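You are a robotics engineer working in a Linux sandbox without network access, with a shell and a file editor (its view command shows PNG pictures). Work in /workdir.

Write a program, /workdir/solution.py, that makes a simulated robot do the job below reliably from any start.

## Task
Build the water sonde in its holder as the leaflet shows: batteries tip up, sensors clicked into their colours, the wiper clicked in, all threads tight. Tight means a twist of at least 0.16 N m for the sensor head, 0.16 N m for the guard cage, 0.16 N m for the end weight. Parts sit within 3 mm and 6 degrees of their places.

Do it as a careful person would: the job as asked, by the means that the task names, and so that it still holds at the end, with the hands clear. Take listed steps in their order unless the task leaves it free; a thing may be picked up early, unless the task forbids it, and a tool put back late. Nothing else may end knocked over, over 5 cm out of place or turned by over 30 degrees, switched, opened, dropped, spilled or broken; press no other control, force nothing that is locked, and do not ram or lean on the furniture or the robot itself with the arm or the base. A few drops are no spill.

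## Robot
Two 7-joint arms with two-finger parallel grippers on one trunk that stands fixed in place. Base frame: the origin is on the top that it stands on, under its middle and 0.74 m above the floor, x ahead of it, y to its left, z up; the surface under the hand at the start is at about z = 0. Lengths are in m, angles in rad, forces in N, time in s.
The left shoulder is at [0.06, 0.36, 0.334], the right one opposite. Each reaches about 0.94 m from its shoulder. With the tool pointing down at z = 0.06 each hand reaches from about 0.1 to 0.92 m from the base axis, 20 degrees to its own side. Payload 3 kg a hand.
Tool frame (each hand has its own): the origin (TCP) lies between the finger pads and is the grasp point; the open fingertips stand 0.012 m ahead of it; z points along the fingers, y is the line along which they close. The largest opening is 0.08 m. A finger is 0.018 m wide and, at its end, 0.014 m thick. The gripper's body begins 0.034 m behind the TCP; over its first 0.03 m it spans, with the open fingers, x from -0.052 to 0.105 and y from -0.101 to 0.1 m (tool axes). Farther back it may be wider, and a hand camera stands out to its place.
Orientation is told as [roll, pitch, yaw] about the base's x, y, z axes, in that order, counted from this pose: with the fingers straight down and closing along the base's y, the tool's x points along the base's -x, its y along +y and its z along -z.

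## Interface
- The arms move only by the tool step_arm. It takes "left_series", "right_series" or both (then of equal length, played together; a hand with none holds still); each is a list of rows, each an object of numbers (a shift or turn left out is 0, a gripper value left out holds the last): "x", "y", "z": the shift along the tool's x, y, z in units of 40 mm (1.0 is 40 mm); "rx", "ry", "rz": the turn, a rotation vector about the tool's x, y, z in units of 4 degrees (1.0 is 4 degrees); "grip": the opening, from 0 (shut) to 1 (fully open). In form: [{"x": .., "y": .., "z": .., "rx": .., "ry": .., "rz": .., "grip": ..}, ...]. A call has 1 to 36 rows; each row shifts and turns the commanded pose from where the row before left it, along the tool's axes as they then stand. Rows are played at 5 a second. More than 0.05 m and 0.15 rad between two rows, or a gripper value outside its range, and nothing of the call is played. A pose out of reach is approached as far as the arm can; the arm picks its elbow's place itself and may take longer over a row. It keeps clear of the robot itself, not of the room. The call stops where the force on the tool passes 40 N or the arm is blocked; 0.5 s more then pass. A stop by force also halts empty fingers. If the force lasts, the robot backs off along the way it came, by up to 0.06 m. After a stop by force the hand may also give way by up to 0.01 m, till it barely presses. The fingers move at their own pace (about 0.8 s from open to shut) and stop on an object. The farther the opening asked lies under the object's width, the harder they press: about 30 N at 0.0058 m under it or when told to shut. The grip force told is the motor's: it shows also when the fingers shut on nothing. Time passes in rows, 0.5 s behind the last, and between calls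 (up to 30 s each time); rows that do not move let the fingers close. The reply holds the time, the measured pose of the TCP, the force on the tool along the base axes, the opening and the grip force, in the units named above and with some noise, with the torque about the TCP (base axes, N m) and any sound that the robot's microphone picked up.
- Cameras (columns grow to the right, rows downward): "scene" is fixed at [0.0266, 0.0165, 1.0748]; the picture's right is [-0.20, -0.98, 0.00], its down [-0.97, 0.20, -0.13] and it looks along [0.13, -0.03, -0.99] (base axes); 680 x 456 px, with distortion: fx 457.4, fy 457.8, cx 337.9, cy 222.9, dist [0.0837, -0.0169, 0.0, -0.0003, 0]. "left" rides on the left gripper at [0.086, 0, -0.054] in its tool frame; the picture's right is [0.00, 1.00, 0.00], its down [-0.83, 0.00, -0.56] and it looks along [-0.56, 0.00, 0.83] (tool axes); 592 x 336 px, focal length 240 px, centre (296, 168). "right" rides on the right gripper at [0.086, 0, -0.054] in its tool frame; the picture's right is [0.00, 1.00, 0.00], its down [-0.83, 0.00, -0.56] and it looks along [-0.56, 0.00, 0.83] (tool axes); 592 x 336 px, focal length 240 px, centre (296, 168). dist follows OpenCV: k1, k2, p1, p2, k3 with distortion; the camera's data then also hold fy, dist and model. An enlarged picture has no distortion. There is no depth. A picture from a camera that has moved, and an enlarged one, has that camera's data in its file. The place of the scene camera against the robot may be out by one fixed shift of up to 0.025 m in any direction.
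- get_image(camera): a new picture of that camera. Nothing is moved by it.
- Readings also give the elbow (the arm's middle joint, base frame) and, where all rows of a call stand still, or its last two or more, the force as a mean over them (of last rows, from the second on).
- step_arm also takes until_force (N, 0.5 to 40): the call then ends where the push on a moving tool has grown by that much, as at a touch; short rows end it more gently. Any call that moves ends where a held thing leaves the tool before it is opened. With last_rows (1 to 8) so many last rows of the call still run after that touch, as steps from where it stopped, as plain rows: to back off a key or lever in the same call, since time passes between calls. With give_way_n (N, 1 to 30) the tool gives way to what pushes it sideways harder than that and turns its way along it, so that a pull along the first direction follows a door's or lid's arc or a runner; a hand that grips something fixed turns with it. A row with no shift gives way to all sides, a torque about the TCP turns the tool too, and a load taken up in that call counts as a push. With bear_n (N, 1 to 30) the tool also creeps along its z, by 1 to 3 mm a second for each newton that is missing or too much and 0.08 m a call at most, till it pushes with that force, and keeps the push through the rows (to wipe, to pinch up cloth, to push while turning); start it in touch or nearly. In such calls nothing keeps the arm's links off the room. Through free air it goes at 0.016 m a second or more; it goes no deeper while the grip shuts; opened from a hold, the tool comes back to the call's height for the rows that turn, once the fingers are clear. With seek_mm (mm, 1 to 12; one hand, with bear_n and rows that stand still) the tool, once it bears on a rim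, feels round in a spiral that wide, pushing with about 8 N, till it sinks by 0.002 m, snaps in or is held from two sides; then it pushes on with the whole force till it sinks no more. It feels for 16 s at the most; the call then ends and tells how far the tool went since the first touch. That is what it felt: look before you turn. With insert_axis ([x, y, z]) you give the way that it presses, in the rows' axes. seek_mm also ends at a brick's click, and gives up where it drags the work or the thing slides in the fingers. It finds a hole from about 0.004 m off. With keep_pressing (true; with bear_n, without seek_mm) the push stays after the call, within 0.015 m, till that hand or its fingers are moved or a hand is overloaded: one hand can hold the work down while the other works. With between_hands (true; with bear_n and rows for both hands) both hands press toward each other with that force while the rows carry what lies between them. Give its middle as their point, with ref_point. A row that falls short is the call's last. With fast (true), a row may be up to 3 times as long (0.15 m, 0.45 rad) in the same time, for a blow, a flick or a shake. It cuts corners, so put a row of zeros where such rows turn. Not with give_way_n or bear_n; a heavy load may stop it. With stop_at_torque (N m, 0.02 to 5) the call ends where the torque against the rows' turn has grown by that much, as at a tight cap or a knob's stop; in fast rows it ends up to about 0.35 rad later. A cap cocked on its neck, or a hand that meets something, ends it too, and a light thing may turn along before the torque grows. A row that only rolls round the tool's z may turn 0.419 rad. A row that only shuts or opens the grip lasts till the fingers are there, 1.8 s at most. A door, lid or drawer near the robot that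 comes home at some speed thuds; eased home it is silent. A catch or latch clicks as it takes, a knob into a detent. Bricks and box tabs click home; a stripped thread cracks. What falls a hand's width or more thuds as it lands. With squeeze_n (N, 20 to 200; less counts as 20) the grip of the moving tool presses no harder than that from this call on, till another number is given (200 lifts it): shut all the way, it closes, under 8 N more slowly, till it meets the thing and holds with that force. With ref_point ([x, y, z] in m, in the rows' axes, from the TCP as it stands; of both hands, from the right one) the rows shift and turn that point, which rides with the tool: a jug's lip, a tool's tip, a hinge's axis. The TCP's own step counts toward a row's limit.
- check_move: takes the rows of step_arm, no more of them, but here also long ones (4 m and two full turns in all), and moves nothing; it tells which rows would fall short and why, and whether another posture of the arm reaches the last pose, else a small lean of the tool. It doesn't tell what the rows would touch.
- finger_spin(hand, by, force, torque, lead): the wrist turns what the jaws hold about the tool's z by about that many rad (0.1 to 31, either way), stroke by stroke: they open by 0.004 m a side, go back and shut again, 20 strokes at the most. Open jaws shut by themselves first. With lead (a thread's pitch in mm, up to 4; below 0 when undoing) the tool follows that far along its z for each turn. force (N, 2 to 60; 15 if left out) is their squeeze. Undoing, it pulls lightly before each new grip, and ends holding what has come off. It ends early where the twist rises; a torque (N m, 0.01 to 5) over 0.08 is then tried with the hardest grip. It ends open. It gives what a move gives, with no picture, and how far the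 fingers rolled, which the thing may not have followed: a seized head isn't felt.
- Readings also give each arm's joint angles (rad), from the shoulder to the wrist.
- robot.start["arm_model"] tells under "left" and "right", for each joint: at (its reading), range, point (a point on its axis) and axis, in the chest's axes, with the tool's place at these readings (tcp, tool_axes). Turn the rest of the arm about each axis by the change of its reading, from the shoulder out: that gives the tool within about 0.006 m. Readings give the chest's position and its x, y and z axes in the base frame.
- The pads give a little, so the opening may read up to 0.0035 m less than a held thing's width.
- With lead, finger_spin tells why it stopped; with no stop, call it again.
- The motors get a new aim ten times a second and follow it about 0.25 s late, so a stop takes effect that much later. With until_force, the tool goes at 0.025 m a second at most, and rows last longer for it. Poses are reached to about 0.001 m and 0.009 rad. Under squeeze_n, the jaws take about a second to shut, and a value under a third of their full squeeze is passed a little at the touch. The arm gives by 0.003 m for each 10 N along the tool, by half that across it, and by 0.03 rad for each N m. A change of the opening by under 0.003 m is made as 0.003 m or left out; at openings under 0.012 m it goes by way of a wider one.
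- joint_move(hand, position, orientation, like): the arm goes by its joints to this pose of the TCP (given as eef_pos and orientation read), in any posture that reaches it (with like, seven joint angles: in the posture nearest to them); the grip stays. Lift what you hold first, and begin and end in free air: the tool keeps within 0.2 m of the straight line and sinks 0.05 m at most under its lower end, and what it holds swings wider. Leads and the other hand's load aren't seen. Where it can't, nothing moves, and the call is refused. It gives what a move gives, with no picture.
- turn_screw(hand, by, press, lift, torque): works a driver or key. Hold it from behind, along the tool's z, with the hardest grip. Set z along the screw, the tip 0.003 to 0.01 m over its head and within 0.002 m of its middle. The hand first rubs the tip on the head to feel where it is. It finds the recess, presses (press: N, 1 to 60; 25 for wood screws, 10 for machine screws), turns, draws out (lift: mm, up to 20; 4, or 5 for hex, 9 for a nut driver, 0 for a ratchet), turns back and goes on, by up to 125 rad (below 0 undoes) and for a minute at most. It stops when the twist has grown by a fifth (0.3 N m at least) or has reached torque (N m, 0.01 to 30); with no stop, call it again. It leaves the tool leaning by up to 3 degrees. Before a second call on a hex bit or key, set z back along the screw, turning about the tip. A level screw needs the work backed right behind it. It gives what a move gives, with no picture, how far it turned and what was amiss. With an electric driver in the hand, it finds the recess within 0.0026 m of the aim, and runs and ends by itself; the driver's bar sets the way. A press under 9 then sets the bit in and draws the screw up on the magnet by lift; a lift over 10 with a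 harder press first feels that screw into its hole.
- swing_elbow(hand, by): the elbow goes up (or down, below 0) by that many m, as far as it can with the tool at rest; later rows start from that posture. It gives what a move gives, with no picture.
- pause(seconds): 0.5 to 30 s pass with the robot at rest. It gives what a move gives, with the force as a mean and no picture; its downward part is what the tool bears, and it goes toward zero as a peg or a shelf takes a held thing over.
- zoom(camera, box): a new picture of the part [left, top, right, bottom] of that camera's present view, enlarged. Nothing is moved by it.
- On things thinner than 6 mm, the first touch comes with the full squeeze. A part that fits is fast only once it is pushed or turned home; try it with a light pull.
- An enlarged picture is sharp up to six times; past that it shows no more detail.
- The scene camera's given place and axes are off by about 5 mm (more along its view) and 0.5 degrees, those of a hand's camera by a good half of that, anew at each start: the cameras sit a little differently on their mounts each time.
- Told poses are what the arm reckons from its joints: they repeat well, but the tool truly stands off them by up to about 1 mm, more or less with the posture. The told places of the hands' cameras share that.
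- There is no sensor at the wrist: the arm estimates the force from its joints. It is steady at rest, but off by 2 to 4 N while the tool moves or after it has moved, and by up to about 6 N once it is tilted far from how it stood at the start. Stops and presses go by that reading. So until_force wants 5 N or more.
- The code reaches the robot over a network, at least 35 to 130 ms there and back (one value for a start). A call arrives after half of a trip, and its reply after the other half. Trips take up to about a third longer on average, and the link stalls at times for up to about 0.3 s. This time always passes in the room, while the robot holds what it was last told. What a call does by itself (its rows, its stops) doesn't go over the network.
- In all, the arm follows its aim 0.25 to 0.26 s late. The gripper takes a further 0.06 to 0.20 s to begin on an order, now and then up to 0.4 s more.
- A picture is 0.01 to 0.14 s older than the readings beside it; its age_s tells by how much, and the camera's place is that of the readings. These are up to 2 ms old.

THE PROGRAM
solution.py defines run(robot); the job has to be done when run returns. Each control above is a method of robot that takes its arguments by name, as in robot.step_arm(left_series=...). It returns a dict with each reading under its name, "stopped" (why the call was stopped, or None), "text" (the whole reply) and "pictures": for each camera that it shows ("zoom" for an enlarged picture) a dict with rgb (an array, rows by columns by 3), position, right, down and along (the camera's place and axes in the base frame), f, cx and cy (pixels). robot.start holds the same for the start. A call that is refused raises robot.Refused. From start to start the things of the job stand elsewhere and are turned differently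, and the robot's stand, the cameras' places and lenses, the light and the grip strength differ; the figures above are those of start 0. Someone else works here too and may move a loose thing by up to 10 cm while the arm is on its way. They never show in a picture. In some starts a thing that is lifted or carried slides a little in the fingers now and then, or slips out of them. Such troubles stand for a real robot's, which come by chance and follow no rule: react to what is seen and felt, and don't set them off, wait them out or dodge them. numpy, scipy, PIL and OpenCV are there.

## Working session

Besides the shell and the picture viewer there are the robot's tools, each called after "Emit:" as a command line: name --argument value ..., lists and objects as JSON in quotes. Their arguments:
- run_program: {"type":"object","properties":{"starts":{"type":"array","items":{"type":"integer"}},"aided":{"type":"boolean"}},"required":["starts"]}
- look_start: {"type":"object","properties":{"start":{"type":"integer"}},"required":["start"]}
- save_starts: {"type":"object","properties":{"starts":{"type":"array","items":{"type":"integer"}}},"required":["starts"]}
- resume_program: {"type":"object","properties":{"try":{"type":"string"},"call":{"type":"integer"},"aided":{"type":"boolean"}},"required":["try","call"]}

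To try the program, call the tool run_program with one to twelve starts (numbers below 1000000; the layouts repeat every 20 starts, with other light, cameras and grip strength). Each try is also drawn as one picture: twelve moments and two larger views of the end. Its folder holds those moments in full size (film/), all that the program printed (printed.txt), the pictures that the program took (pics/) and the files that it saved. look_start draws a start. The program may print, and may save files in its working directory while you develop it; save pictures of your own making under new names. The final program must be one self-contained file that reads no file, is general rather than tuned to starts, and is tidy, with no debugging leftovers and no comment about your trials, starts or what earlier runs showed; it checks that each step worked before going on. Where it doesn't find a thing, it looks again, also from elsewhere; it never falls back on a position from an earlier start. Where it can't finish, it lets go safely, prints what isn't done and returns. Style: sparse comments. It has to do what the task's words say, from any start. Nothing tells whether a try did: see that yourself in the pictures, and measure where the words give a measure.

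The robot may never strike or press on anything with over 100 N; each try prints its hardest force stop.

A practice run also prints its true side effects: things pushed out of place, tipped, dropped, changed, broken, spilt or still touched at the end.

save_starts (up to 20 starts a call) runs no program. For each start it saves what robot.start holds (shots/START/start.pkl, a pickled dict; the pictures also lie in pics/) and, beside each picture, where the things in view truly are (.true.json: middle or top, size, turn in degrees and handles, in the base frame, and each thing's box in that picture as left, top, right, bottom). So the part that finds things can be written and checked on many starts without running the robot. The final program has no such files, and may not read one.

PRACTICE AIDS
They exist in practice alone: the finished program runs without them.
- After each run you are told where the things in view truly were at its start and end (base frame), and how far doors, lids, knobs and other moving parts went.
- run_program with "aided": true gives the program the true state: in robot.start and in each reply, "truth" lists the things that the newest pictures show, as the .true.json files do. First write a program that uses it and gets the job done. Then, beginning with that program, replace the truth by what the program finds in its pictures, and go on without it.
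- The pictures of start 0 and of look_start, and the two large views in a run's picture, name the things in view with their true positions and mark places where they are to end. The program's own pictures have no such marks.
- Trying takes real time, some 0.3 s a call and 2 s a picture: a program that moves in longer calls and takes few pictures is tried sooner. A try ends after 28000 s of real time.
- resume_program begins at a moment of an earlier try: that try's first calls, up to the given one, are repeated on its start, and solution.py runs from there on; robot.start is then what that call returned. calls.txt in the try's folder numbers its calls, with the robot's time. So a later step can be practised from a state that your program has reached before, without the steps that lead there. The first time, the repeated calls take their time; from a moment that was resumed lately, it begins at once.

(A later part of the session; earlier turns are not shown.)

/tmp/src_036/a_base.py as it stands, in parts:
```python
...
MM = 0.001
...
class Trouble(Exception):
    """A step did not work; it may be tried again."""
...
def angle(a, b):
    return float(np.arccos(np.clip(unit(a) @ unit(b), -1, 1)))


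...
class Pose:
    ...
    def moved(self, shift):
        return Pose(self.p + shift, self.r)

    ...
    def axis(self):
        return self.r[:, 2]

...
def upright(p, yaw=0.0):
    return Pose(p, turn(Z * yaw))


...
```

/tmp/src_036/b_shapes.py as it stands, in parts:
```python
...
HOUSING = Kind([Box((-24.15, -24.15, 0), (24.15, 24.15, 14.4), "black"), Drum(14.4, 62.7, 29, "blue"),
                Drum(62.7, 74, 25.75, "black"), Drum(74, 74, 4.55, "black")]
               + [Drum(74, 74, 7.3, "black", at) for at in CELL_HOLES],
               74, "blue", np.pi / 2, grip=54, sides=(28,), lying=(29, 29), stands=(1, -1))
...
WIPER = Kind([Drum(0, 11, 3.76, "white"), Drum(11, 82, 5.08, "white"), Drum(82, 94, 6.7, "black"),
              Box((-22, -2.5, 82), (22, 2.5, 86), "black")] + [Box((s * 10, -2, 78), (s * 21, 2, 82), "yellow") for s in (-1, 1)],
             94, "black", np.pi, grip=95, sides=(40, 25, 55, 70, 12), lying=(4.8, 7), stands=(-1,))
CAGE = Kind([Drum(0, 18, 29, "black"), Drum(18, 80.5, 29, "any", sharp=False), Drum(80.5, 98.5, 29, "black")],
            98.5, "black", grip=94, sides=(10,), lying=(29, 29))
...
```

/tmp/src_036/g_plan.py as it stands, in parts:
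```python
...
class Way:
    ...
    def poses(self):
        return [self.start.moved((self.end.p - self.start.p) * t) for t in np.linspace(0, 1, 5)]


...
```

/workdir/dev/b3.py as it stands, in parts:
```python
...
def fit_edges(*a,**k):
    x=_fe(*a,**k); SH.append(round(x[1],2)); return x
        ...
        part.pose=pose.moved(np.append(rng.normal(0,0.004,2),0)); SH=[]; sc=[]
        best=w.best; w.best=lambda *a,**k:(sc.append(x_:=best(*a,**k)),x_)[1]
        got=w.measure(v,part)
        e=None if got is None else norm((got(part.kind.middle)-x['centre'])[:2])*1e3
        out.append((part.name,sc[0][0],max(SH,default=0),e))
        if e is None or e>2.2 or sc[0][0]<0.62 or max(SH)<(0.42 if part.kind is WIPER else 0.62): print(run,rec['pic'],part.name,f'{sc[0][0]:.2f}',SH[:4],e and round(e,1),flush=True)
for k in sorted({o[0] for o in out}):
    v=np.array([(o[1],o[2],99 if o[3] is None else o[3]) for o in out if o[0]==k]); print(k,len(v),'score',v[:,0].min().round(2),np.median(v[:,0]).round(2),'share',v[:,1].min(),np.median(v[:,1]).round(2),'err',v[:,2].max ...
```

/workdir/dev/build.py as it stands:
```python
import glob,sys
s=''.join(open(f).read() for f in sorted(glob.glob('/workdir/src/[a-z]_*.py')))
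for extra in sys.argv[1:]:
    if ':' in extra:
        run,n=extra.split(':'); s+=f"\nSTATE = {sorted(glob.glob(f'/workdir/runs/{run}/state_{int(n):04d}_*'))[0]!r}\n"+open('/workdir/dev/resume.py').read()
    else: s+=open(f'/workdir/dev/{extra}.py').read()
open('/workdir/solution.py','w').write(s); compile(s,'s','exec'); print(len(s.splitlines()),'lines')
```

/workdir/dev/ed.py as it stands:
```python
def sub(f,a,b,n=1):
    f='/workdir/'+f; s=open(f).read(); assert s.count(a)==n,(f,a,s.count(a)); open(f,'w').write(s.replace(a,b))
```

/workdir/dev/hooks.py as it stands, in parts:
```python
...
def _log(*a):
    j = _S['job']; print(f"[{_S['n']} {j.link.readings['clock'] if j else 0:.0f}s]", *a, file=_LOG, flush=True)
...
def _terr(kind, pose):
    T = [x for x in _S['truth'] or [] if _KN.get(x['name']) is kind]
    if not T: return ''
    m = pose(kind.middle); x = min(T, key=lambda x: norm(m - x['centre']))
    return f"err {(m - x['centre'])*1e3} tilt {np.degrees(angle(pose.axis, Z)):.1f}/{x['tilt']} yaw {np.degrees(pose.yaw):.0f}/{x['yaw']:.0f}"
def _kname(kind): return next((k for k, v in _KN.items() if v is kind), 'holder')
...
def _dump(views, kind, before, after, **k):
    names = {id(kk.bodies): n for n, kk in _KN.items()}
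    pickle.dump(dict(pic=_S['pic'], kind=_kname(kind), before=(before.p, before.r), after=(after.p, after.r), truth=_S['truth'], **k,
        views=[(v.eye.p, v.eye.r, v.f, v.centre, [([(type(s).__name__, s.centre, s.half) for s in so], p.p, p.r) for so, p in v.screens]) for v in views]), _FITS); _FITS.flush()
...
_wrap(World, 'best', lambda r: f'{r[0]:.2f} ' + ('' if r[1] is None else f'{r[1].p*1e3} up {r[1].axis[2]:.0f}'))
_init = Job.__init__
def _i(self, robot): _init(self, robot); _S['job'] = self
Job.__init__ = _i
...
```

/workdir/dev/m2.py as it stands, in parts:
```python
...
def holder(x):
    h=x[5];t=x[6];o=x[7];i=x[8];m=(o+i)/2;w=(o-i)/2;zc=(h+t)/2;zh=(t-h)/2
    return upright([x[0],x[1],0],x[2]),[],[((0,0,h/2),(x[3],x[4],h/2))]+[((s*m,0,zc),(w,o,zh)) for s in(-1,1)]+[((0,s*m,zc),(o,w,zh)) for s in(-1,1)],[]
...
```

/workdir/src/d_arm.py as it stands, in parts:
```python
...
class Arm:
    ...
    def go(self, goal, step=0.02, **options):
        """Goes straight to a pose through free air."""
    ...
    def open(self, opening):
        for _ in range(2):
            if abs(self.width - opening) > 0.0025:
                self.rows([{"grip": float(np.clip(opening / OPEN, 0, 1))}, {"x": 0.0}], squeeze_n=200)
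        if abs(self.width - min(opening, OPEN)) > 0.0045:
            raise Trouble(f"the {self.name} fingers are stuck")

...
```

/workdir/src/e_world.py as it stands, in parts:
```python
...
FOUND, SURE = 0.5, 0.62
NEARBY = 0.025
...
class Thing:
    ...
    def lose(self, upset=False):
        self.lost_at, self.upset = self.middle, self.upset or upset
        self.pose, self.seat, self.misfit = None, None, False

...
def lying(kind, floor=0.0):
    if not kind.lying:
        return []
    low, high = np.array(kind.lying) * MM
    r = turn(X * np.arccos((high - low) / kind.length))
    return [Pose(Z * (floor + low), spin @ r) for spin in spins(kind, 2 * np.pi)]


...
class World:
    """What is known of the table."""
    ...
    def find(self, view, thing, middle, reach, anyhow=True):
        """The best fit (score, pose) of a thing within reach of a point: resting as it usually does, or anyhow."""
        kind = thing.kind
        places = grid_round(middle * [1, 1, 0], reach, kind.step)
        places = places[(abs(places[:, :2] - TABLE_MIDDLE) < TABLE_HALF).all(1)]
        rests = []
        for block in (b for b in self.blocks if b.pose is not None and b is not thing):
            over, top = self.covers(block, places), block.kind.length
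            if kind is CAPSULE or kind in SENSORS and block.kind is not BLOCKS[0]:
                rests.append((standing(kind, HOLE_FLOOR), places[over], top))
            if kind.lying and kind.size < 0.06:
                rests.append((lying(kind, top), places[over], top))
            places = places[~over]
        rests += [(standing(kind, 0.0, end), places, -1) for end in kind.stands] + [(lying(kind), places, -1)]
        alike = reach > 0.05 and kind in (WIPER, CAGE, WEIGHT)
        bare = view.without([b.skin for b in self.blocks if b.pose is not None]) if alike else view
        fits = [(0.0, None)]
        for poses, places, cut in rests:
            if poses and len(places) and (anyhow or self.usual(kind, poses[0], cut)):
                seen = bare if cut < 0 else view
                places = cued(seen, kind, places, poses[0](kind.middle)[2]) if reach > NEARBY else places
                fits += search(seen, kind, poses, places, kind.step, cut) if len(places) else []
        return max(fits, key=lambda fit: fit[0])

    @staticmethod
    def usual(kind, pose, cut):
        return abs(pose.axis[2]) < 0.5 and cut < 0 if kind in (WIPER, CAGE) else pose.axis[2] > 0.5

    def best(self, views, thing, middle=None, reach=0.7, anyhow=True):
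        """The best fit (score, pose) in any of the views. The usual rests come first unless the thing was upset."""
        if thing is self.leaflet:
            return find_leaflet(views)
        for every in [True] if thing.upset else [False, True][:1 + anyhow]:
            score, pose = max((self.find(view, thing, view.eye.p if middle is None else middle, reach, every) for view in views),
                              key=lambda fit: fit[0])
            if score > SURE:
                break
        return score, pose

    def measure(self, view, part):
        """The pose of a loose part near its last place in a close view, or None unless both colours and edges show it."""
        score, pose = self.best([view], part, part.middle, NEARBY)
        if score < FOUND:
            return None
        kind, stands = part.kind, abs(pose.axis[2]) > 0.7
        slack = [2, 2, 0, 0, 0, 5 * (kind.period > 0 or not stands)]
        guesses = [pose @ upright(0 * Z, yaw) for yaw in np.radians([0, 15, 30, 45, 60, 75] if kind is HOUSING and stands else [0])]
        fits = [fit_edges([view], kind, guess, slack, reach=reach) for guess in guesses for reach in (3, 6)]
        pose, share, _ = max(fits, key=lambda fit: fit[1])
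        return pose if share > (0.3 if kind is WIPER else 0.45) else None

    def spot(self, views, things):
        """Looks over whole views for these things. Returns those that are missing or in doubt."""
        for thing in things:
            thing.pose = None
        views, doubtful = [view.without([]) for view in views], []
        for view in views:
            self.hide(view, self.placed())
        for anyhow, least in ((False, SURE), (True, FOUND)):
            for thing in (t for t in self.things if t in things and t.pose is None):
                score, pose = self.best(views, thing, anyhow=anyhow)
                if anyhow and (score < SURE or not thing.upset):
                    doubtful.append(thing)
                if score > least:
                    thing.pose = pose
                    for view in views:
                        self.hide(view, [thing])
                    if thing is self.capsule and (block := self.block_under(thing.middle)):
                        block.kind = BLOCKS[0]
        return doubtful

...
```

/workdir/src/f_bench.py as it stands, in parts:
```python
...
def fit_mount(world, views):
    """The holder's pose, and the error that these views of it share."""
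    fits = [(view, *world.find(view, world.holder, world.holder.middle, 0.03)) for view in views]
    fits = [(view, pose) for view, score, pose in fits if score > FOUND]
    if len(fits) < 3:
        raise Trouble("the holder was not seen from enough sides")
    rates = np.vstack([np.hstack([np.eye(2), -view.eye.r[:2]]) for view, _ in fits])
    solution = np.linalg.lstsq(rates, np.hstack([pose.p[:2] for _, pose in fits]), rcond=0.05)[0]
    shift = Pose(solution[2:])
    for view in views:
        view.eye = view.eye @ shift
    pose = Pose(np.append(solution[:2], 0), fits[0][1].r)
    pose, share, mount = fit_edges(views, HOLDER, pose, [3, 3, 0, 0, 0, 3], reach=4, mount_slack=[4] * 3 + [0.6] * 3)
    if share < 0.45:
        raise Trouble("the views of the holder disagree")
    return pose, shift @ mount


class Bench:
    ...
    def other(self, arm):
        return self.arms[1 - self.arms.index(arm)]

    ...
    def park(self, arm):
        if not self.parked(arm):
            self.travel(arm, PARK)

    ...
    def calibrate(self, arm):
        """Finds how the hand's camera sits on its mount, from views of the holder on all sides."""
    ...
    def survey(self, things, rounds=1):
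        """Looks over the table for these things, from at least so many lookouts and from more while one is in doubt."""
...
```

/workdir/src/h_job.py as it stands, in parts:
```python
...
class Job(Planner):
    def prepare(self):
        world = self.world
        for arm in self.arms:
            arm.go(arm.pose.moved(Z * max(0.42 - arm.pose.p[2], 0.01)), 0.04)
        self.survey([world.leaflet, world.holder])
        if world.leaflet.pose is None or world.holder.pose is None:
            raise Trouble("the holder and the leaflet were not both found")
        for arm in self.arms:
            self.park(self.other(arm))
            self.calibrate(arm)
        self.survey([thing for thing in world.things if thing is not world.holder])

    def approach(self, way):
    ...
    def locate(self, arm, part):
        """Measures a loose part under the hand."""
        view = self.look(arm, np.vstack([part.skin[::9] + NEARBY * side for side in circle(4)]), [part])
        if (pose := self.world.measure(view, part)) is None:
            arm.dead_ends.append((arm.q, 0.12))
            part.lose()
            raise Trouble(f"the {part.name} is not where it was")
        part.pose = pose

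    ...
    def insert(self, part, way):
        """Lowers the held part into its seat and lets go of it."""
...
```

View /workdir/v/m.png

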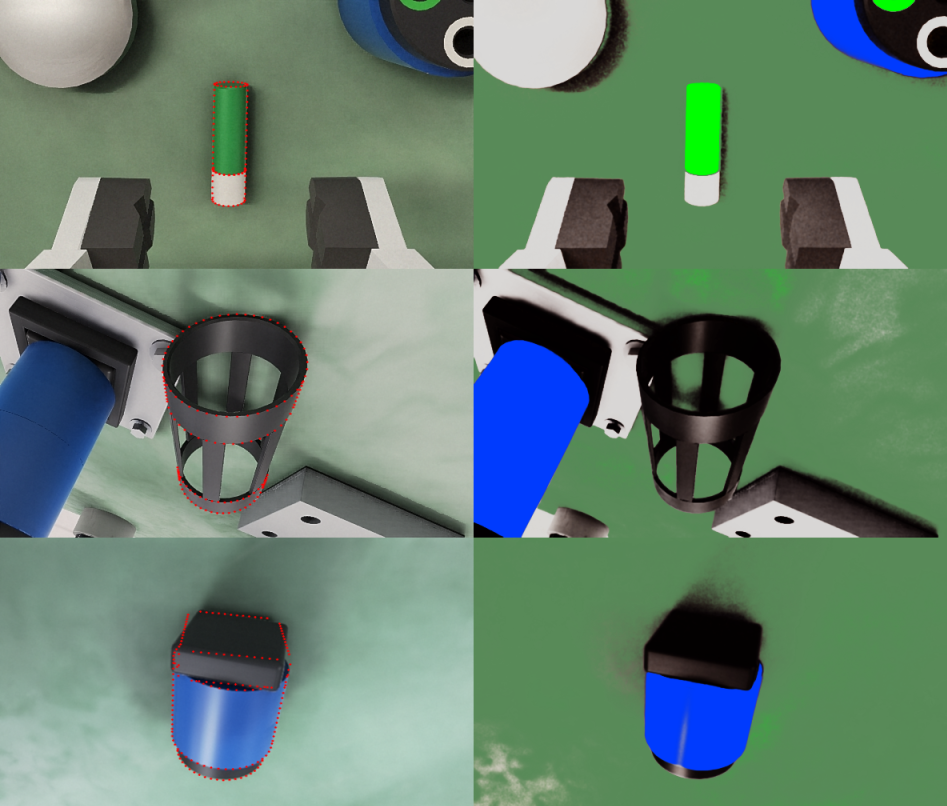

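```bash
cd /workdir && python3 - <<'E'
import sys; sys.path.insert(0,'dev')
from ed import sub
f='src/e_world.py'
s=open(f).read()
a=s.index('    def measure(self'); b=s.index('    def spot(')
s=s[:a]+'''    def measure(self, view, part):
        """The pose of a loose part near its last place in a close view, or None unless both colours and edges show it."""
        kind, found, fits = part.kind, self.find(view, part, part.middle, NEARBY), [(0.0, 0.0, None)]
        for score, guess in (fit for fit in found[:6] if fit[0] > max(FOUND, found[0][0] - 0.2)):
            slack = [2, 2, 0, 0, 0, 5 * (kind.period > 0 or abs(guess.axis[2]) < 0.7)]
            trust = 0.5 * score + 0.1 * (self.usual(kind, guess) and not part.upset)
            for yaw, reach in itertools.product(np.arange(0, 90, 15) if kind is HOUSING else [0], (3, 6)):
                pose, share, _ = fit_edges([view], kind, guess @ upright(0 * Z, np.radians(yaw)), slack, reach=reach)
                fits.append((share + trust, share, pose))
        _, share, pose = max(fits, key=lambda fit: fit[0])
        return pose if share > (0.3 if kind is WIPER else 0.45) else None

'''+s[b:]
open(f,'w').write(s)
sub(f,'''"""The best fit (score, pose) of a thing within reach of a point: resting as it usually does, or anyhow."""''','''"""Fits (score, pose) of a thing within reach of a point, the best first: resting as it usually does, or anyhow."""''')
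sub(f,'''(anyhow or self.usual(kind, poses[0], cut))''','''(anyhow or self.usual(kind, poses[0]))''')
sub(f,'''        return max(fits, key=lambda fit: fit[0])

    @staticmethod
    def usual(kind, pose, cut):
        return abs(pose.axis[2]) < 0.5 and cut < 0 if kind in (WIPER, CAGE) else pose.axis[2] > 0.5
''','''        return sorted(fits, key=lambda fit: -fit[0])

    @staticmethod
    def usual(kind, pose):
        return abs(pose.axis[2]) < 0.5 and pose.p[2] < kind.lying[0] * MM + MM if kind in (WIPER, CAGE) else pose.axis[2] > 0.5
''')
sub(f,'''reach, every) for view in views),''','''reach, every)[0] for view in views),''')
sub('src/f_bench.py','world.holder.middle, 0.03)) for view','world.holder.middle, 0.03)[0]) for view')
sub('src/h_job.py','''            arm.dead_ends.append((arm.q, 0.12))
            part.lose()
''','''            arm.dead_ends.append((arm.q, 0.12))
            part.lose(upset=part.lost_at is not None)
''')
sub('dev/b3.py',"best=w.best; w.best=lambda *a,**k:(sc.append(x_:=best(*a,**k)),x_)[1]","best=w.find; w.find=lambda *a,**k:(sc.append((x_:=best(*a,**k))[0]),x_)[1]; t0=time.process_time()")
sub('dev/b3.py',"out.append((part.name,sc[0][0],max(SH,default=0),e))","out.append((part.name,sc[0][0],max(SH,default=0),e,time.process_time()-t0))\n        if got is not None and part.kind is not CAGE and angle(got.axis,pose.axis)>0.05: print('AXIS',run,rec['pic'],part.name,np.degrees(angle(got.axis,pose.axis)),SH)")
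sub('dev/b3.py',"99 if o[3] is None else o[3])","99 if o[3] is None else o[3],o[4])")
sub('dev/b3.py',"np.median(v[:,2]).round(1))","np.median(v[:,2]).round(1),'cpu',v[:,3].mean().round(1))")
E
(python3 dev/b3.py '033*' '034*' > /tmp/b1a.txt 2>&1 &  CAST='(1.16,1.1,1.02)' python3 dev/b3.py '035*' '036*' > /tmp/b1b.txt 2>&1; wait); cat /tmp/b1a.txt /tmp/b1b.txt | cut -c1-200
```

```text
033_start105 39 battery housing 0.85 [0.52, 0.53, 0.58, 0.58] 0.5
battery 92 score 0.83 0.93 share 0.79 0.88 err 1.9 0.8 cpu 0.1
battery housing 24 score 0.75 0.85 share 0.58 0.86 err 2.0 0.7 cpu 0.7
drying capsule 22 score 0.94 0.98 share 0.74 0.86 err 1.2 0.6 cpu 0.1
end weight 16 score 0.81 0.85 share 0.8 0.92 err 1.2 0.6 cpu 0.1
green sensor 19 score 0.92 0.95 share 0.84 0.89 err 1.8 0.6 cpu 0.2
guard cage 20 score 0.67 0.78 share 0.66 0.77 err 1.6 0.8 cpu 0.1
red sensor 19 score 0.92 0.96 share 0.89 0.93 err 1.8 0.7 cpu 0.1
sensor head 23 score 0.72 0.88 share 0.81 0.86 err 1.4 0.7 cpu 0.2
white sensor 18 score 0.82 0.91 share 0.92 0.96 err 1.6 0.7 cpu 0.3
wiper 23 score 0.68 0.78 share 0.42 0.6 err 2.1 1.2 cpu 0.2
yellow sensor 19 score 0.89 0.92 share 0.92 0.96 err 2.1 0.6 cpu 0.2
036_start207 71 guard cage 0.68 [0.43, 0.48, 0.43, 0.48] 1.6
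036_start208 64 wiper 0.76 [0.36, 0.38, 0.34, 0.4] 2.0
036_start215 71 wiper 0.75 [0.58, 0.58] 2.2
battery 85 score 0.76 0.93 share 0.8 0.87 err 1.8 0.7 cpu 0.1
battery housing 22 score 0.76 0.9 share 0.81 0.88 err 1.7 0.6 cpu 0.7
drying capsule 20 score 0.69 0.98 share 0.74 0.87 err 1.2 0.6 cpu 0.1
end weight 19 score 0.8 0.87 share 0.79 0.92 err 1.2 0.7 cpu 0.1
green sensor 20 score 0.88 0.94 share 0.82 0.91 err 1.4 0.6 cpu 0.2
guard cage 27 score 0.68 0.83 share 0.48 0.78 err 2.0 0.9 cpu 0.1
red sensor 20 score 0.93 0.97 share 0.9 0.94 err 1.7 0.6 cpu 0.2
sensor head 21 score 0.66 0.86 share 0.68 0.83 err 1.6 0.7 cpu 0.2
white sensor 18 score 0.83 0.93 share 0.91 0.97 err 1.2 0.8 cpu 0.3
wiper 22 score 0.67 0.75 share 0.4 0.58 err 2.2 1.2 cpu 0.3
yellow sensor 20 score 0.86 0.92 share 0.9 0.96 err 1.4 0.6 cpu 0.2
```

```bash
cd /workdir && python3 - <<'E'
import sys; sys.path.insert(0,'dev')
from ed import sub
f='src/h_job.py'
sub(f,'''    def prepare(self):
        world = self.world
        for arm in self.arms:
            arm.go(arm.pose.moved(Z * max(0.42 - arm.pose.p[2], 0.01)), 0.04)
        self.survey([world.leaflet, world.holder])
        if world.leaflet.pose is None or world.holder.pose is None:
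            raise Trouble("the holder and the leaflet were not both found")
        for arm in self.arms:
            self.park(self.other(arm))
            self.calibrate(arm)
        self.survey([thing for thing in world.things if thing is not world.holder])
''','''    def find_holder(self, rounds):
        self.survey([self.world.leaflet, self.world.holder], rounds)
        if self.world.leaflet.pose is None or self.world.holder.pose is None:
            raise Trouble("the holder and the leaflet were not both found")
        for arm in self.arms:
            self.park(self.other(arm))
            self.calibrate(arm)

    def prepare(self):
        for arm in self.arms:
            arm.go(arm.pose.moved(Z * max(0.42 - arm.pose.p[2], 0.01)), 0.04)
        try:
            self.find_holder(1)
        except Trouble as trouble:
            print(f"Trying again: {trouble}.")
            self.find_holder(3)
        self.survey([thing for thing in self.world.things if thing is not self.world.holder])
''')
E
sed -n '80,$p' dev/hooks.py; python3 - <<'E'
import sys; sys.path.insert(0,'/workdir/dev')
from ed import sub
sub('dev/hooks.py',"_init = Job.__init__\n",'''_measure = World.measure
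def _m(self, view, part):
    _S['quiet'] = [0]; before = part.pose
    try: pose = _measure(self, view, part)
    finally: sh = _S.pop('quiet')[1:]
    if pose is None: _log('  measure', _S['pic'], part.name, 'NONE', max(sh, default=0))
    else:
        _log('  best', part.name, '1.00', pose.p * 1e3, 'up', round(pose.axis[2]))
        _log('  fit', _S['pic'], _kname(part.kind), f'{max(sh):.2f} moved', (pose(part.kind.middle) - before(part.kind.middle)) * 1e3, _terr(part.kind, pose))
    _dump([view], part.kind, before, pose or before)
    return pose
World.measure = _m
_init = Job.__init__
''')
E
python3 dev/build.py hooks
```

```text
    def persistent_id(self, o):
        if isinstance(o, Kind): return ('kind', [k is o for k in _KINDS].index(True))
        if isinstance(o, type) and o in _CLS.values(): return ('cls', o.__name__)
        if o is _S.get('robot'): return ('robot', 0) if o is not None else None
        if o is _S['job'].link.readings: return ('readings', 0)
class _U(pickle.Unpickler):
    def persistent_load(self, i): return {'kind': lambda: _KINDS[i[1]], 'cls': lambda: _CLS[i[1]], 'robot': lambda: _S['robot'], 'readings': lambda: _S['robot'].start}[i[0]]()
def _save(tag):
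    j = _S['job']; rgb = {k: (v.rgb, v.hidden) for k, v in j.link.cameras.items()}
    for v in j.link.cameras.values(): v.rgb, v.hidden = np.zeros(v.rgb.shape, 'u1')[:1, :1], None
    _P(open(f"state_{_S['n']:04d}_{tag.replace(' ', '_')}.pkl", 'wb')).dump((j, {k: v[0].shape for k, v in rgb.items()}))
    for k, v in j.link.cameras.items(): v.rgb, v.hidden = rgb[k]
def _load(path):
    j, shapes = _U(open(path, 'rb')).load(); _S['job'] = j; _S['n'] = int(path.split('state_')[1][:4])
    for k, v in j.link.cameras.items(): v.rgb = np.zeros(shapes[k], 'u1')
    return j
def _saving(name):
    f = getattr(Job, name)
    def g(self, *a, **k):
        _save(name + '_' + next(x.name for x in a if isinstance(x, Thing))); return f(self, *a, **k)
    setattr(Job, name, g)
for _n in ('build', 'insert', 'screw'): _saving(_n)
_run = run
def run(robot):
    _S['robot'] = robot
    try: _run(robot)
    except Exception: _log(traceback.format_exc()); raise
    finally: _log('END cpu', round(time.process_time()))
2165 lines
```

Emit:
run_program --starts '[111,201,213,205,209,212,214,216,217,218,220,231]' --aided true

```text
start 111: the program ran to its end; ended at 1294 s after 668 calls; force stops 0; side effects: none; picture: runs/037_start111/film.png
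truly, at the start (base frame, m): battery housing middle [0.196, 0.054, 0.037], turned -114.0 degrees; green battery middle [0.185, 0.177, 0.025], turned -135.0 degrees; green battery middle [0.245, 0.191, 0.025], turned -47.0 degrees; green battery middle [0.584, 0.142, 0.025], turned -50.0 degrees; green battery middle [0.464, 0.149, 0.025], turned -109.0 degrees; drying capsule middle [0.37, 0.135, 0.036], turned -90.0 degrees; sensor head middle [0.261, -0.12, 0.029], turned 153.0 degrees; acidity sensor middle [0.224, -0.355, 0.032], turned -63.0 degrees; conductivity sensor middle [0.295, -0.369, 0.036], turned -63.0 degrees; oxygen sensor middle [0.245, -0.395, 0.04], turned -63.0 degrees; turbidity sensor middle [0.274, -0.329, 0.044], turned -63.0 degrees; wiper middle [0.469, -0.358, 0.006], turned -173.0 degrees; guard cage middle [0.508, -0.101, 0.029], turned 70.0 degrees; end weight middle [0.336, -0.25, 0.01], turned 174.0 degrees; leaflet middle [0.682, -0.097, 0.133], turned -91.0 degrees; sample bottle middle [0.76, -0.52, 0.068], turned -107.0 degrees
truly, at the end (base frame, m): battery housing middle [0.38, -0.1, 0.045], turned -180.0 degrees; green battery middle [0.395, -0.101, 0.073], turned 175.0 degrees; green battery middle [0.38, -0.085, 0.073], turned -79.0 degrees; sensor head middle [0.38, -0.1, 0.099], turned 149.0 degrees; acidity sensor middle [0.366, -0.092, 0.144], turned 56.0 degrees; conductivity sensor middle [0.371, -0.114, 0.148], turned 72.0 degrees; oxygen sensor middle [0.394, -0.109, 0.152], turned -94.0 degrees; turbidity sensor middle [0.388, -0.086, 0.156], turned 9.0 degrees; wiper middle [0.38, -0.1, 0.164], turned 148.0 degrees; guard cage middle [0.38, -0.1, 0.165], turned 40.0 degrees; end weight middle [0.38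, -0.1, 0.218], turned -142.0 degrees
Trying again: the guard cage has its plain end down.
The sonde is built.

start 201: the program ran to its end; ended at 1094 s after 617 calls; force stops 0; side effects: none; picture: runs/037_start201/film.png
truly, at the start (base frame, m): battery housing middle [0.382, 0.078, 0.037], turned -158.0 degrees; green battery middle [0.361, 0.345, 0.025], turned -70.0 degrees; green battery middle [0.468, -0.167, 0.025], turned -174.0 degrees; green battery middle [0.348, 0.295, 0.025], turned 109.0 degrees; green battery middle [0.315, 0.11, 0.025], turned -42.0 degrees; drying capsule middle [0.501, 0.137, 0.036], turned -87.0 degrees; sensor head middle [0.248, -0.107, 0.029], turned 7.0 degrees; acidity sensor middle [0.353, -0.271, 0.032], turned -96.0 degrees; conductivity sensor middle [0.404, -0.322, 0.036], turned -96.0 degrees; oxygen sensor middle [0.348, -0.316, 0.04], turned -96.0 degrees; turbidity sensor middle [0.408, -0.277, 0.044], turned -96.0 degrees; wiper middle [0.438, -0.533, 0.006], turned -71.0 degrees; guard cage middle [0.168, -0.222, 0.029], turned -164.0 degrees; end weight middle [0.511, -0.336, 0.01], turned -59.0 degrees; cell block middle [0.498, 0.182, 0.012], turned -87.0 degrees; leaflet middle [0.69, -0.131, 0.133], turned -86.0 degrees
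truly, at the end (base frame, m): battery housing middle [0.38, -0.1, 0.045], turned -179.0 degrees; green battery middle [0.381, -0.116, 0.073], turned 170.0 degrees; drying capsule middle [0.38, -0.1, 0.079], turned -84.0 degrees; sensor head middle [0.38, -0.1, 0.099], turned -1.0 degrees; acidity sensor middle [0.397, -0.101, 0.144], turned 143.0 degrees; conductivity sensor middle [0.38, -0.084, 0.148], turned -22.0 degrees; oxygen sensor middle [0.364, -0.1, 0.152], turned 9.0 degrees; turbidity sensor middle [0.38, -0.117, 0.156], turned 39.0 degrees; wiper middle [0.38, -0.1, 0.164], turned 178.0 degrees; guard cage middle [0.38, -0.1, 0.165], turned 59.0 degrees; end weight middle [0.38, -0.1, 0.218], turned -15.0 degrees
The sonde is built.

start 213: the program ran to its end; ended at 1303 s after 676 calls; force stops 1, the hardest at 40 N; side effects: none; picture: runs/037_start213/film.png
truly, at the start (base frame, m): battery housing middle [0.408, -0.051, 0.037], turned -125.0 degrees; green battery middle [0.155, 0.243, 0.025], turned -85.0 degrees; green battery middle [0.433, 0.088, 0.025], turned 76.0 degrees; green battery middle [0.359, 0.186, 0.025], turned -163.0 degrees; green battery middle [0.158, -0.017, 0.025], turned -143.0 degrees; drying capsule middle [0.256, 0.175, 0.036], turned -87.0 degrees; sensor head middle [0.323, 0.071, 0.029], turned 82.0 degrees; acidity sensor middle [0.142, -0.194, 0.032], turned -70.0 degrees; conductivity sensor middle [0.21, -0.218, 0.036], turned -70.0 degrees; oxygen sensor middle [0.157, -0.237, 0.04], turned -70.0 degrees; turbidity sensor middle [0.195, -0.175, 0.044], turned -70.0 degrees; wiper middle [0.428, -0.186, 0.006], turned 151.0 degrees; guard cage middle [0.381, -0.349, 0.029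], turned -125.0 degrees; end weight middle [0.34, -0.17, 0.01], turned -65.0 degrees; leaflet middle [0.591, 0.033, 0.133], turned -89.0 degrees; sample bottle middle [0.66, -0.47, 0.068], turned -107.0 degrees
truly, at the end (base frame, m): battery housing middle [0.28, -0.05, 0.045], turned 180.0 degrees; sensor head middle [0.28, -0.05, 0.099], turned 106.0 degrees; acidity sensor middle [0.275, -0.035, 0.144], turned -24.0 degrees; conductivity sensor middle [0.264, -0.055, 0.148], turned 65.0 degrees; oxygen sensor middle [0.284, -0.066, 0.152], turned -131.0 degrees; turbidity sensor middle [0.295, -0.046, 0.156], turned -10.0 degrees; wiper middle [0.28, -0.05, 0.164], turned -74.0 degrees; guard cage middle [0.28, -0.05, 0.165], turned 63.0 degrees; end weight middle [0.28, -0.05, 0.218], turned -62.0 degrees
Trying again: the fingers missed the battery housing.
The sonde is built.

start 205: the program ran to its end; ended at 1483 s after 738 calls; force stops 0; side effects: none; picture: runs/037_start205/film.png
truly, at the start (base frame, m): battery housing middle [0.364, 0.329, 0.037], turned -157.0 degrees; green battery middle [0.399, 0.557, 0.025], turned 156.0 degrees; green battery middle [0.411, 0.254, 0.025], turned -157.0 degrees; green battery middle [0.482, 0.215, 0.025], turned -100.0 degrees; green battery middle [0.162, 0.495, 0.025], turned -36.0 degrees; drying capsule middle [0.505, 0.406, 0.036], turned -82.0 degrees; sensor head middle [0.312, 0.044, 0.029], turned 70.0 degrees; acidity sensor middle [0.371, -0.045, 0.032], turned -106.0 degrees; conductivity sensor middle [0.412, -0.103, 0.036], turned -106.0 degrees; oxygen sensor middle [0.358, -0.088, 0.04], turned -106.0 degrees; turbidity sensor middle [0.424, -0.06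, 0.044], turned -106.0 degrees; wiper middle [0.208, 0.072, 0.006], turned -132.0 degrees; guard cage middle [0.274, -0.293, 0.029], turned 117.0 degrees; end weight middle [0.252, -0.075, 0.01], turned 128.0 degrees; sample bottle middle [0.76, -0.27, 0.068], turned -107.0 degrees; sensor block middle [0.385, -0.096, 0.015], turned -106.0 degrees
truly, at the end (base frame, m): battery housing middle [0.38, 0.15, 0.045], turned -179.0 degrees; sensor head middle [0.38, 0.15, 0.099], turned 47.0 degrees; acidity sensor middle [0.391, 0.162, 0.144], turned 75.0 degrees; conductivity sensor middle [0.368, 0.161, 0.148], turned 43.0 degrees; oxygen sensor middle [0.369, 0.138, 0.152], turned 15.0 degrees; turbidity sensor middle [0.392, 0.139, 0.156], turned -27.0 degrees; wiper middle [0.38, 0.15, 0.164], turned -137.0 degrees; guard cage middle [0.38, 0.15, 0.165], turned 167.0 degrees; end weight middle [0.38, 0.15, 0.218], turned -119.0 degrees
Trying again: the end weight does not get tight.
The sonde is built.

start 209: the program ran to its end; ended at 1299 s after 702 calls; force stops 0; side effects: none; picture: runs/037_start209/film.png
truly, at the start (base frame, m): battery housing middle [0.451, 0.158, 0.037], turned 52.0 degrees; green battery middle [0.516, 0.364, 0.025], turned 16.0 degrees; green battery middle [0.364, 0.189, 0.025], turned -114.0 degrees; green battery middle [0.499, 0.323, 0.025], turned -152.0 degrees; green battery middle [0.298, 0.289, 0.025], turned -61.0 degrees; drying capsule middle [0.414, 0.253, 0.036], turned -76.0 degrees; sensor head middle [0.235, 0.07, 0.029], turned 35.0 degrees; acidity sensor middle [0.392, -0.125, 0.032], turned -96.0 degrees; conductivity sensor middle [0.443, -0.176, 0.036], turned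 -96.0 degrees; oxygen sensor middle [0.387, -0.17, 0.04], turned -96.0 degrees; turbidity sensor middle [0.447, -0.131, 0.044], turned -96.0 degrees; wiper middle [0.145, -0.222, 0.006], turned 123.0 degrees; guard cage middle [0.503, -0.023, 0.029], turned -141.0 degrees; end weight middle [0.372, -0.41, 0.01], turned 0.0 degrees; leaflet middle [0.687, 0.077, 0.133], turned -87.0 degrees; sensor block middle [0.415, -0.173, 0.015], turned -96.0 degrees
truly, at the end (base frame, m): battery housing middle [0.38, 0.05, 0.045], turned 91.0 degrees; green battery middle [0.364, 0.049, 0.073], turned 33.0 degrees; green battery middle [0.38, 0.066, 0.073], turned -167.0 degrees; sensor head middle [0.38, 0.05, 0.099], turned 46.0 degrees; acidity sensor middle [0.391, 0.062, 0.144], turned 86.0 degrees; conductivity sensor middle [0.368, 0.061, 0.148], turned 130.0 degrees; oxygen sensor middle [0.369, 0.038, 0.152], turned 42.0 degrees; wiper middle [0.38, 0.05, 0.164], turned -134.0 degrees; guard cage middle [0.38, 0.05, 0.165], turned 76.0 degrees; end weight middle [0.38, 0.05, 0.218], turned 31.0 degrees
Trying again: the guard cage has its plain end down.
The sonde is built.

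start 212: the program ran to its end; ended at 1246 s after 693 calls; force stops 0; side effects: none; picture: runs/037_start212/film.png
truly, at the start (base frame, m): battery housing middle [0.492, 0.176, 0.037], turned 78.0 degrees; green battery middle [0.494, 0.29, 0.025], turned 137.0 degrees; green battery middle [0.471, 0.114, 0.025], turned -43.0 degrees; green battery middle [0.427, 0.181, 0.025], turned 51.0 degrees; green battery middle [0.464, -0.052, 0.025], turned -173.0 degrees; drying capsule middle [0.324, 0.331, 0.036], turned -113.0 degrees; sensor head middle [0.181, 0.185, 0.029], turned 119.0 degrees; acidity sensor middle [0.341, -0.113, 0.032], turned -90.0 degrees; conductivity sensor middle [0.397, -0.158, 0.036], turned -90.0 degrees; oxygen sensor middle [0.341, -0.158, 0.04], turned -90.0 degrees; turbidity sensor middle [0.397, -0.113, 0.044], turned -90.0 degrees; wiper middle [0.485, -0.249, 0.006], turned -116.0 degrees; guard cage middle [0.267, -0.357, 0.029], turned -122.0 degrees; end weight middle [0.228, -0.21, 0.01], turned -155.0 degrees; leaflet middle [0.669, 0.031, 0.133], turned -95.0 degrees; sample bottle middle [0.76, -0.37, 0.068], turned -107.0 degrees
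truly, at the end (base frame, m): battery housing middle [0.38, 0.05, 0.045], turned 91.0 degrees; green battery middle [0.396, 0.051, 0.073], turned -100.0 degrees; green battery middle [0.38, 0.066, 0.073], turned 2.0 degrees; green battery middle [0.38, 0.034, 0.073], turned 20.0 degrees; green battery middle [0.365, 0.05, 0.073], turned 112.0 degrees; sensor head middle [0.38, 0.05, 0.099], turned 90.0 degrees; acidity sensor middle [0.38, 0.066, 0.144], turned -45.0 degrees; conductivity sensor middle [0.363, 0.05, 0.148], turned 59.0 degrees; oxygen sensor middle [0.38, 0.034, 0.152], turned 45.0 degrees; turbidity sensor middle [0.396, 0.05, 0.156], turned -46.0 degrees; wiper middle [0.38, 0.05, 0.164], turned -90.0 degrees; guard cage middle [0.38, 0.05, 0.165], turned -134.0 degrees; end weight middle [0.38, 0.05, 0.218], turned -125.0 degrees
Trying again: the views of the holder disagree.
The sonde is built.

start 214: the program ran to its end; ended at 1198 s after 663 calls; force stops 0; side effects: none; picture: runs/037_start214/film.png
truly, at the start (base frame, m): battery housing middle [0.5, 0.143, 0.037], turned 9.0 degrees; green battery middle [0.512, 0.203, 0.025], turned 28.0 degrees; green battery middle [0.515, -0.049, 0.025], turned 34.0 degrees; green battery middle [0.177, 0.172, 0.025], turned 117.0 degrees; green battery middle [0.35, 0.432, 0.025], turned 66.0 degrees; drying capsule middle [0.388, 0.229, 0.036], turned -95.0 degrees; sensor head middle [0.377, -0.137, 0.029], turned -128.0 degrees; acidity sensor middle [0.232, -0.186, 0.032], turned -103.0 degrees; conductivity sensor middle [0.276, -0.243, 0.036], turned -103.0 degrees; oxygen sensor middle [0.221, -0.23, 0.04], turned -103.0 degrees; turbidity sensor middle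 [0.286, -0.199, 0.044], turned -103.0 degrees; wiper middle [0.388, -0.371, 0.006], turned -139.0 degrees; guard cage middle [0.33, 0.158, 0.029], turned 127.0 degrees; end weight middle [0.262, 0.039, 0.01], turned -78.0 degrees; leaflet middle [0.689, -0.043, 0.133], turned -94.0 degrees; cell block middle [0.392, 0.274, 0.012], turned -95.0 degrees
truly, at the end (base frame, m): battery housing middle [0.38, 0.0, 0.045], turned 1.0 degrees; green battery middle [0.38, 0.015, 0.073], turned 44.0 degrees; green battery middle [0.364, 0.0, 0.073], turned 21.0 degrees; sensor head middle [0.38, 0.0, 0.099], turned -134.0 degrees; acidity sensor middle [0.368, -0.012, 0.144], turned 77.0 degrees; oxygen sensor middle [0.391, 0.012, 0.152], turned -26.0 degrees; turbidity sensor middle [0.368, 0.011, 0.156], turned -28.0 degrees; wiper middle [0.38, 0.0, 0.164], turned -133.0 degrees; guard cage middle [0.38, 0.0, 0.165], turned 30.0 degrees; end weight middle [0.38, 0.0, 0.218], turned -94.0 degrees
Trying again: the yellow sensor left the left hand.
The sonde is built.

start 216: the program ran to its end; ended at 1077 s after 628 calls; force stops 0; side effects: none; picture: runs/037_start216/film.png
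truly, at the start (base frame, m): battery housing middle [0.455, 0.181, 0.037], turned 134.0 degrees; green battery middle [0.264, 0.23, 0.025], turned 24.0 degrees; green battery middle [0.277, 0.086, 0.025], turned 117.0 degrees; green battery middle [0.29, 0.309, 0.025], turned -74.0 degrees; green battery middle [0.383, 0.182, 0.025], turned 173.0 degrees; drying capsule middle [0.388, 0.28, 0.036], turned -90.0 degrees; sensor head middle [0.225, 0.011, 0.029], turned -64.0 degrees; acidity sensor middle [0.428, -0.22, 0.032], turned -95.0 degrees; conductivity sensor middle [0.48, -0.269, 0.036], turned -95.0 degrees; oxygen sensor middle [0.424, -0.265, 0.04], turned -95.0 degrees; turbidity sensor middle [0.484, -0.224, 0.044], turned -95.0 degrees; wiper middle [0.304, -0.238, 0.006], turned 88.0 degrees; guard cage middle [0.46, -0.02, 0.029], turned -160.0 degrees; end weight middle [0.349, -0.14, 0.01], turned 64.0 degrees; leaflet middle [0.688, 0.026, 0.133], turned -89.0 degrees; sensor block middle [0.452, -0.267, 0.015], turned -95.0 degrees
truly, at the end (base frame, m): battery housing middle [0.38, 0.05, 0.045], turned 91.0 degrees; sensor head middle [0.38, 0.05, 0.099], turned -104.0 degrees; acidity sensor middle [0.376, 0.034, 0.144], turned 10.0 degrees; conductivity sensor middle [0.396, 0.046, 0.148], turned 87.0 degrees; oxygen sensor middle [0.384, 0.066, 0.152], turned -35.0 degrees; turbidity sensor middle [0.364, 0.054, 0.156], turned -34.0 degrees; wiper middle [0.38, 0.05, 0.164], turned -103.0 degrees; guard cage middle [0.38, 0.05, 0.165], turned -58.0 degrees; end weight middle [0.38, 0.05, 0.218], turned 96.0 degrees
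The sonde is built.

start 217: the program ran to its end; ended at 1239 s after 648 calls; force stops 0; side effects: none; picture: runs/037_start217/film.png
truly, at the start (base frame, m): battery housing middle [0.495, 0.216, 0.037], turned -106.0 degrees; green battery middle [0.277, 0.24, 0.025], turned 157.0 degrees; green battery middle [0.29, 0.326, 0.025], turned -5.0 degrees; green battery middle [0.314, 0.158, 0.025], turned 38.0 degrees; green battery middle [0.4, 0.415, 0.025], turned 147.0 degrees; drying capsule middle [0.374, 0.231, 0.036], turned -96.0 degrees; sensor head middle [0.233, 0.143, 0.029], turned -111.0 degrees; acidity sensor middle [0.387, -0.195, 0.032], turned -70.0 degrees; conductivity sensor middle [0.455, -0.218, 0.036], turned -70.0 degrees; oxygen sensor middle [0.402, -0.237, 0.04], turned -70.0 degrees; turbidity sensor middle [0.44, -0.176, 0.044], turned -70.0 degrees; wiper middle [0.529, -0.046, 0.006], turned -161.0 degrees; guard cage middle [0.119, -0.097, 0.029], turned 111.0 degrees; end weight middle [0.536, -0.373, 0.01], turned 28.0 degrees; leaflet middle [0.692, 0.02, 0.133], turned -92.0 degrees; sample bottle middle [0.76, -0.37, 0.068], turned -107.0 degrees
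truly, at the end (base frame, m): battery housing middle [0.38, 0.05, 0.045], turned -89.0 degrees; sensor head middle [0.38, 0.05, 0.099], turned -150.0 degrees; acidity sensor middle [0.366, 0.042, 0.144], turned 65.0 degrees; conductivity sensor middle [0.388, 0.036, 0.148], turned 126.0 degrees; oxygen sensor middle [0.394, 0.058, 0.152], turned -25.0 degrees; turbidity sensor middle [0.372, 0.064, 0.156], turned -10.0 degrees; wiper middle [0.38, 0.05, 0.164], turned 31.0 degrees; guard cage middle [0.38, 0.05, 0.165], turned 151.0 degrees; end weight middle [0.38, 0.05, 0.218], turned 103.0 degrees
The sonde is built.

start 218: the program ran to its end; ended at 1235 s after 678 calls; force stops 0; side effects: none; picture: runs/037_start218/film.png
truly, at the start (base frame, m): battery housing middle [0.245, -0.063, 0.037], turned 8.0 degrees; green battery middle [0.535, 0.335, 0.025], turned -71.0 degrees; green battery middle [0.491, 0.225, 0.025], turned -33.0 degrees; green battery middle [0.369, 0.146, 0.025], turned 24.0 degrees; green battery middle [0.25, -0.004, 0.025], turned -110.0 degrees; drying capsule middle [0.287, 0.235, 0.036], turned -112.0 degrees; sensor head middle [0.43, 0.229, 0.029], turned -14.0 degrees; acidity sensor middle [0.289, -0.268, 0.032], turned -120.0 degrees; conductivity sensor middle [0.314, -0.335, 0.036], turned -120.0 degrees; oxygen sensor middle [0.266, -0.307, 0.04], turned -120.0 degrees; turbidity sensor middle [0.337, -0.297, 0.044], turned -120.0 degrees; wiper middle [0.453, -0.134, 0.006], turned 74.0 degrees; guard cage middle [0.487, 0.056, 0.029], turned -71.0 degrees; end weight middle [0.315, -0.171, 0.01], turned 34.0 degrees; leaflet middle [0.683, 0.052, 0.133], turned -86.0 degrees; cell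 block middle [0.304, 0.276, 0.012], turned -112.0 degrees
truly, at the end (base frame, m): battery housing middle [0.38, 0.0, 0.045], turned 1.0 degrees; green battery middle [0.395, 0.001, 0.073], turned -159.0 degrees; green battery middle [0.38, -0.015, 0.073], turned 44.0 degrees; sensor head middle [0.38, 0.0, 0.099], turned -13.0 degrees; acidity sensor middle [0.396, -0.004, 0.144], turned -132.0 degrees; conductivity sensor middle [0.384, 0.016, 0.148], turned -29.0 degrees; oxygen sensor middle [0.364, 0.004, 0.152], turned 1.0 degrees; turbidity sensor middle [0.376, -0.016, 0.156], turned 46.0 degrees; wiper middle [0.38, 0.0, 0.164], turned 165.0 degrees; guard cage middle [0.38, 0.0, 0.165], turned 1.0 degrees; end weight middle [0.38, 0.0, 0.218], turned 49.0 degrees
Trying again: the fingers missed the guard cage.
Trying again: the guard cage has its plain end down.
The sonde is built.

start 220: the program ran to its end; ended at 1298 s after 706 calls; force stops 1, the hardest at 40 N; side effects: none; picture: runs/037_start220/film.png
truly, at the start (base frame, m): battery housing middle [0.111, 0.22, 0.037], turned -62.0 degrees; green battery middle [0.226, 0.195, 0.025], turned -17.0 degrees; green battery middle [0.426, -0.026, 0.025], turned -160.0 degrees; green battery middle [0.451, 0.222, 0.025], turned -110.0 degrees; green battery middle [0.374, 0.037, 0.025], turned -11.0 degrees; drying capsule middle [0.266, 0.25, 0.036], turned -89.0 degrees; sensor head middle [0.126, 0.12, 0.029], turned -100.0 degrees; acidity sensor middle [0.345, -0.163, 0.032], turned -118.0 degrees; conductivity sensor middle [0.373, -0.229, 0.036], turned -118.0 degrees; oxygen sensor middle [0.324, -0.203, 0.04], turned -118.0 degrees; turbidity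 sensor middle [0.394, -0.189, 0.044], turned -118.0 degrees; wiper middle [0.2, -0.373, 0.006], turned 138.0 degrees; guard cage middle [0.134, 0.018, 0.029], turned 8.0 degrees; end weight middle [0.357, 0.116, 0.01], turned -92.0 degrees; leaflet middle [0.584, -0.036, 0.133], turned -93.0 degrees; cell block middle [0.265, 0.295, 0.012], turned -89.0 degrees
truly, at the end (base frame, m): battery housing middle [0.28, 0.0, 0.045], turned -90.0 degrees; green battery middle [0.265, -0.001, 0.073], turned -162.0 degrees; green battery middle [0.28, -0.016, 0.073], turned -33.0 degrees; green battery middle [0.295, 0.0, 0.073], turned 5.0 degrees; sensor head middle [0.28, 0.0, 0.099], turned -165.0 degrees; acidity sensor middle [0.264, -0.005, 0.144], turned -118.0 degrees; oxygen sensor middle [0.296, 0.004, 0.152], turned -74.0 degrees; turbidity sensor middle [0.275, 0.016, 0.156], turned -44.0 degrees; wiper middle [0.28, 0.0, 0.164], turned 14.0 degrees; guard cage middle [0.28, 0.0, 0.165], turned -86.0 degrees; end weight middle [0.28, 0.0, 0.218], turned -93.0 degrees
Trying again: something is in the way to the guard cage.
Trying again: the guard cage is not where it was.
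Trying again: the guard cage has its plain end down.
The sonde is built.

start 231: the program ran to its end; ended at 1303 s after 674 calls; force stops 0; side effects: none; picture: runs/037_start231/film.png
truly, at the start (base frame, m): battery housing middle [0.196, 0.054, 0.037], turned -114.0 degrees; green battery middle [0.185, 0.177, 0.025], turned -135.0 degrees; green battery middle [0.245, 0.191, 0.025], turned -47.0 degrees; green battery middle [0.584, 0.142, 0.025], turned -50.0 degrees; green battery middle [0.464, 0.149, 0.025], turned -109.0 degrees; drying capsule middle [0.37, 0.135, 0.036], turned -90.0 degrees; sensor head middle [0.261, -0.12, 0.029], turned 153.0 degrees; acidity sensor middle [0.224, -0.355, 0.032], turned -63.0 degrees; conductivity sensor middle [0.295, -0.369, 0.036], turned -63.0 degrees; oxygen sensor middle [0.245, -0.395, 0.04], turned -63.0 degrees; turbidity sensor middle [0.274, -0.329, 0.044], turned -63.0 degrees; wiper middle [0.469, -0.358, 0.006], turned -173.0 degrees; guard cage middle [0.508, -0.101, 0.029], turned 70.0 degrees; end weight middle [0.336, -0.25, 0.01], turned 174.0 degrees; cell block middle [0.37, 0.18, 0.012], turned -90.0 degrees; leaflet middle [0.682, -0.097, 0.133], turned -91.0 degrees
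truly, at the end (base frame, m): battery housing middle [0.38, -0.1, 0.045], turned -179.0 degrees; green battery middle [0.379, -0.085, 0.073], turned -122.0 degrees; green battery middle [0.395, -0.1, 0.073], turned 13.0 degrees; sensor head middle [0.38, -0.1, 0.099], turned 152.0 degrees; acidity sensor middle [0.365, -0.092, 0.144], turned 74.0 degrees; conductivity sensor middle [0.372, -0.115, 0.148], turned 73.0 degrees; oxygen sensor middle [0.394, -0.108, 0.152], turned -77.0 degrees; turbidity sensor middle [0.388, -0.085, 0.156], turned -6.0 degrees; wiper middle [0.38, -0.1, 0.164], turned 153.0 degrees; guard cage middle [0.38, -0.1, 0.165], turned 119.0 degrees; end weight middle [0.38, -0.1, 0.218], turned -141.0 degrees
Trying again: the guard cage has its plain end down.
The sonde is built.
```

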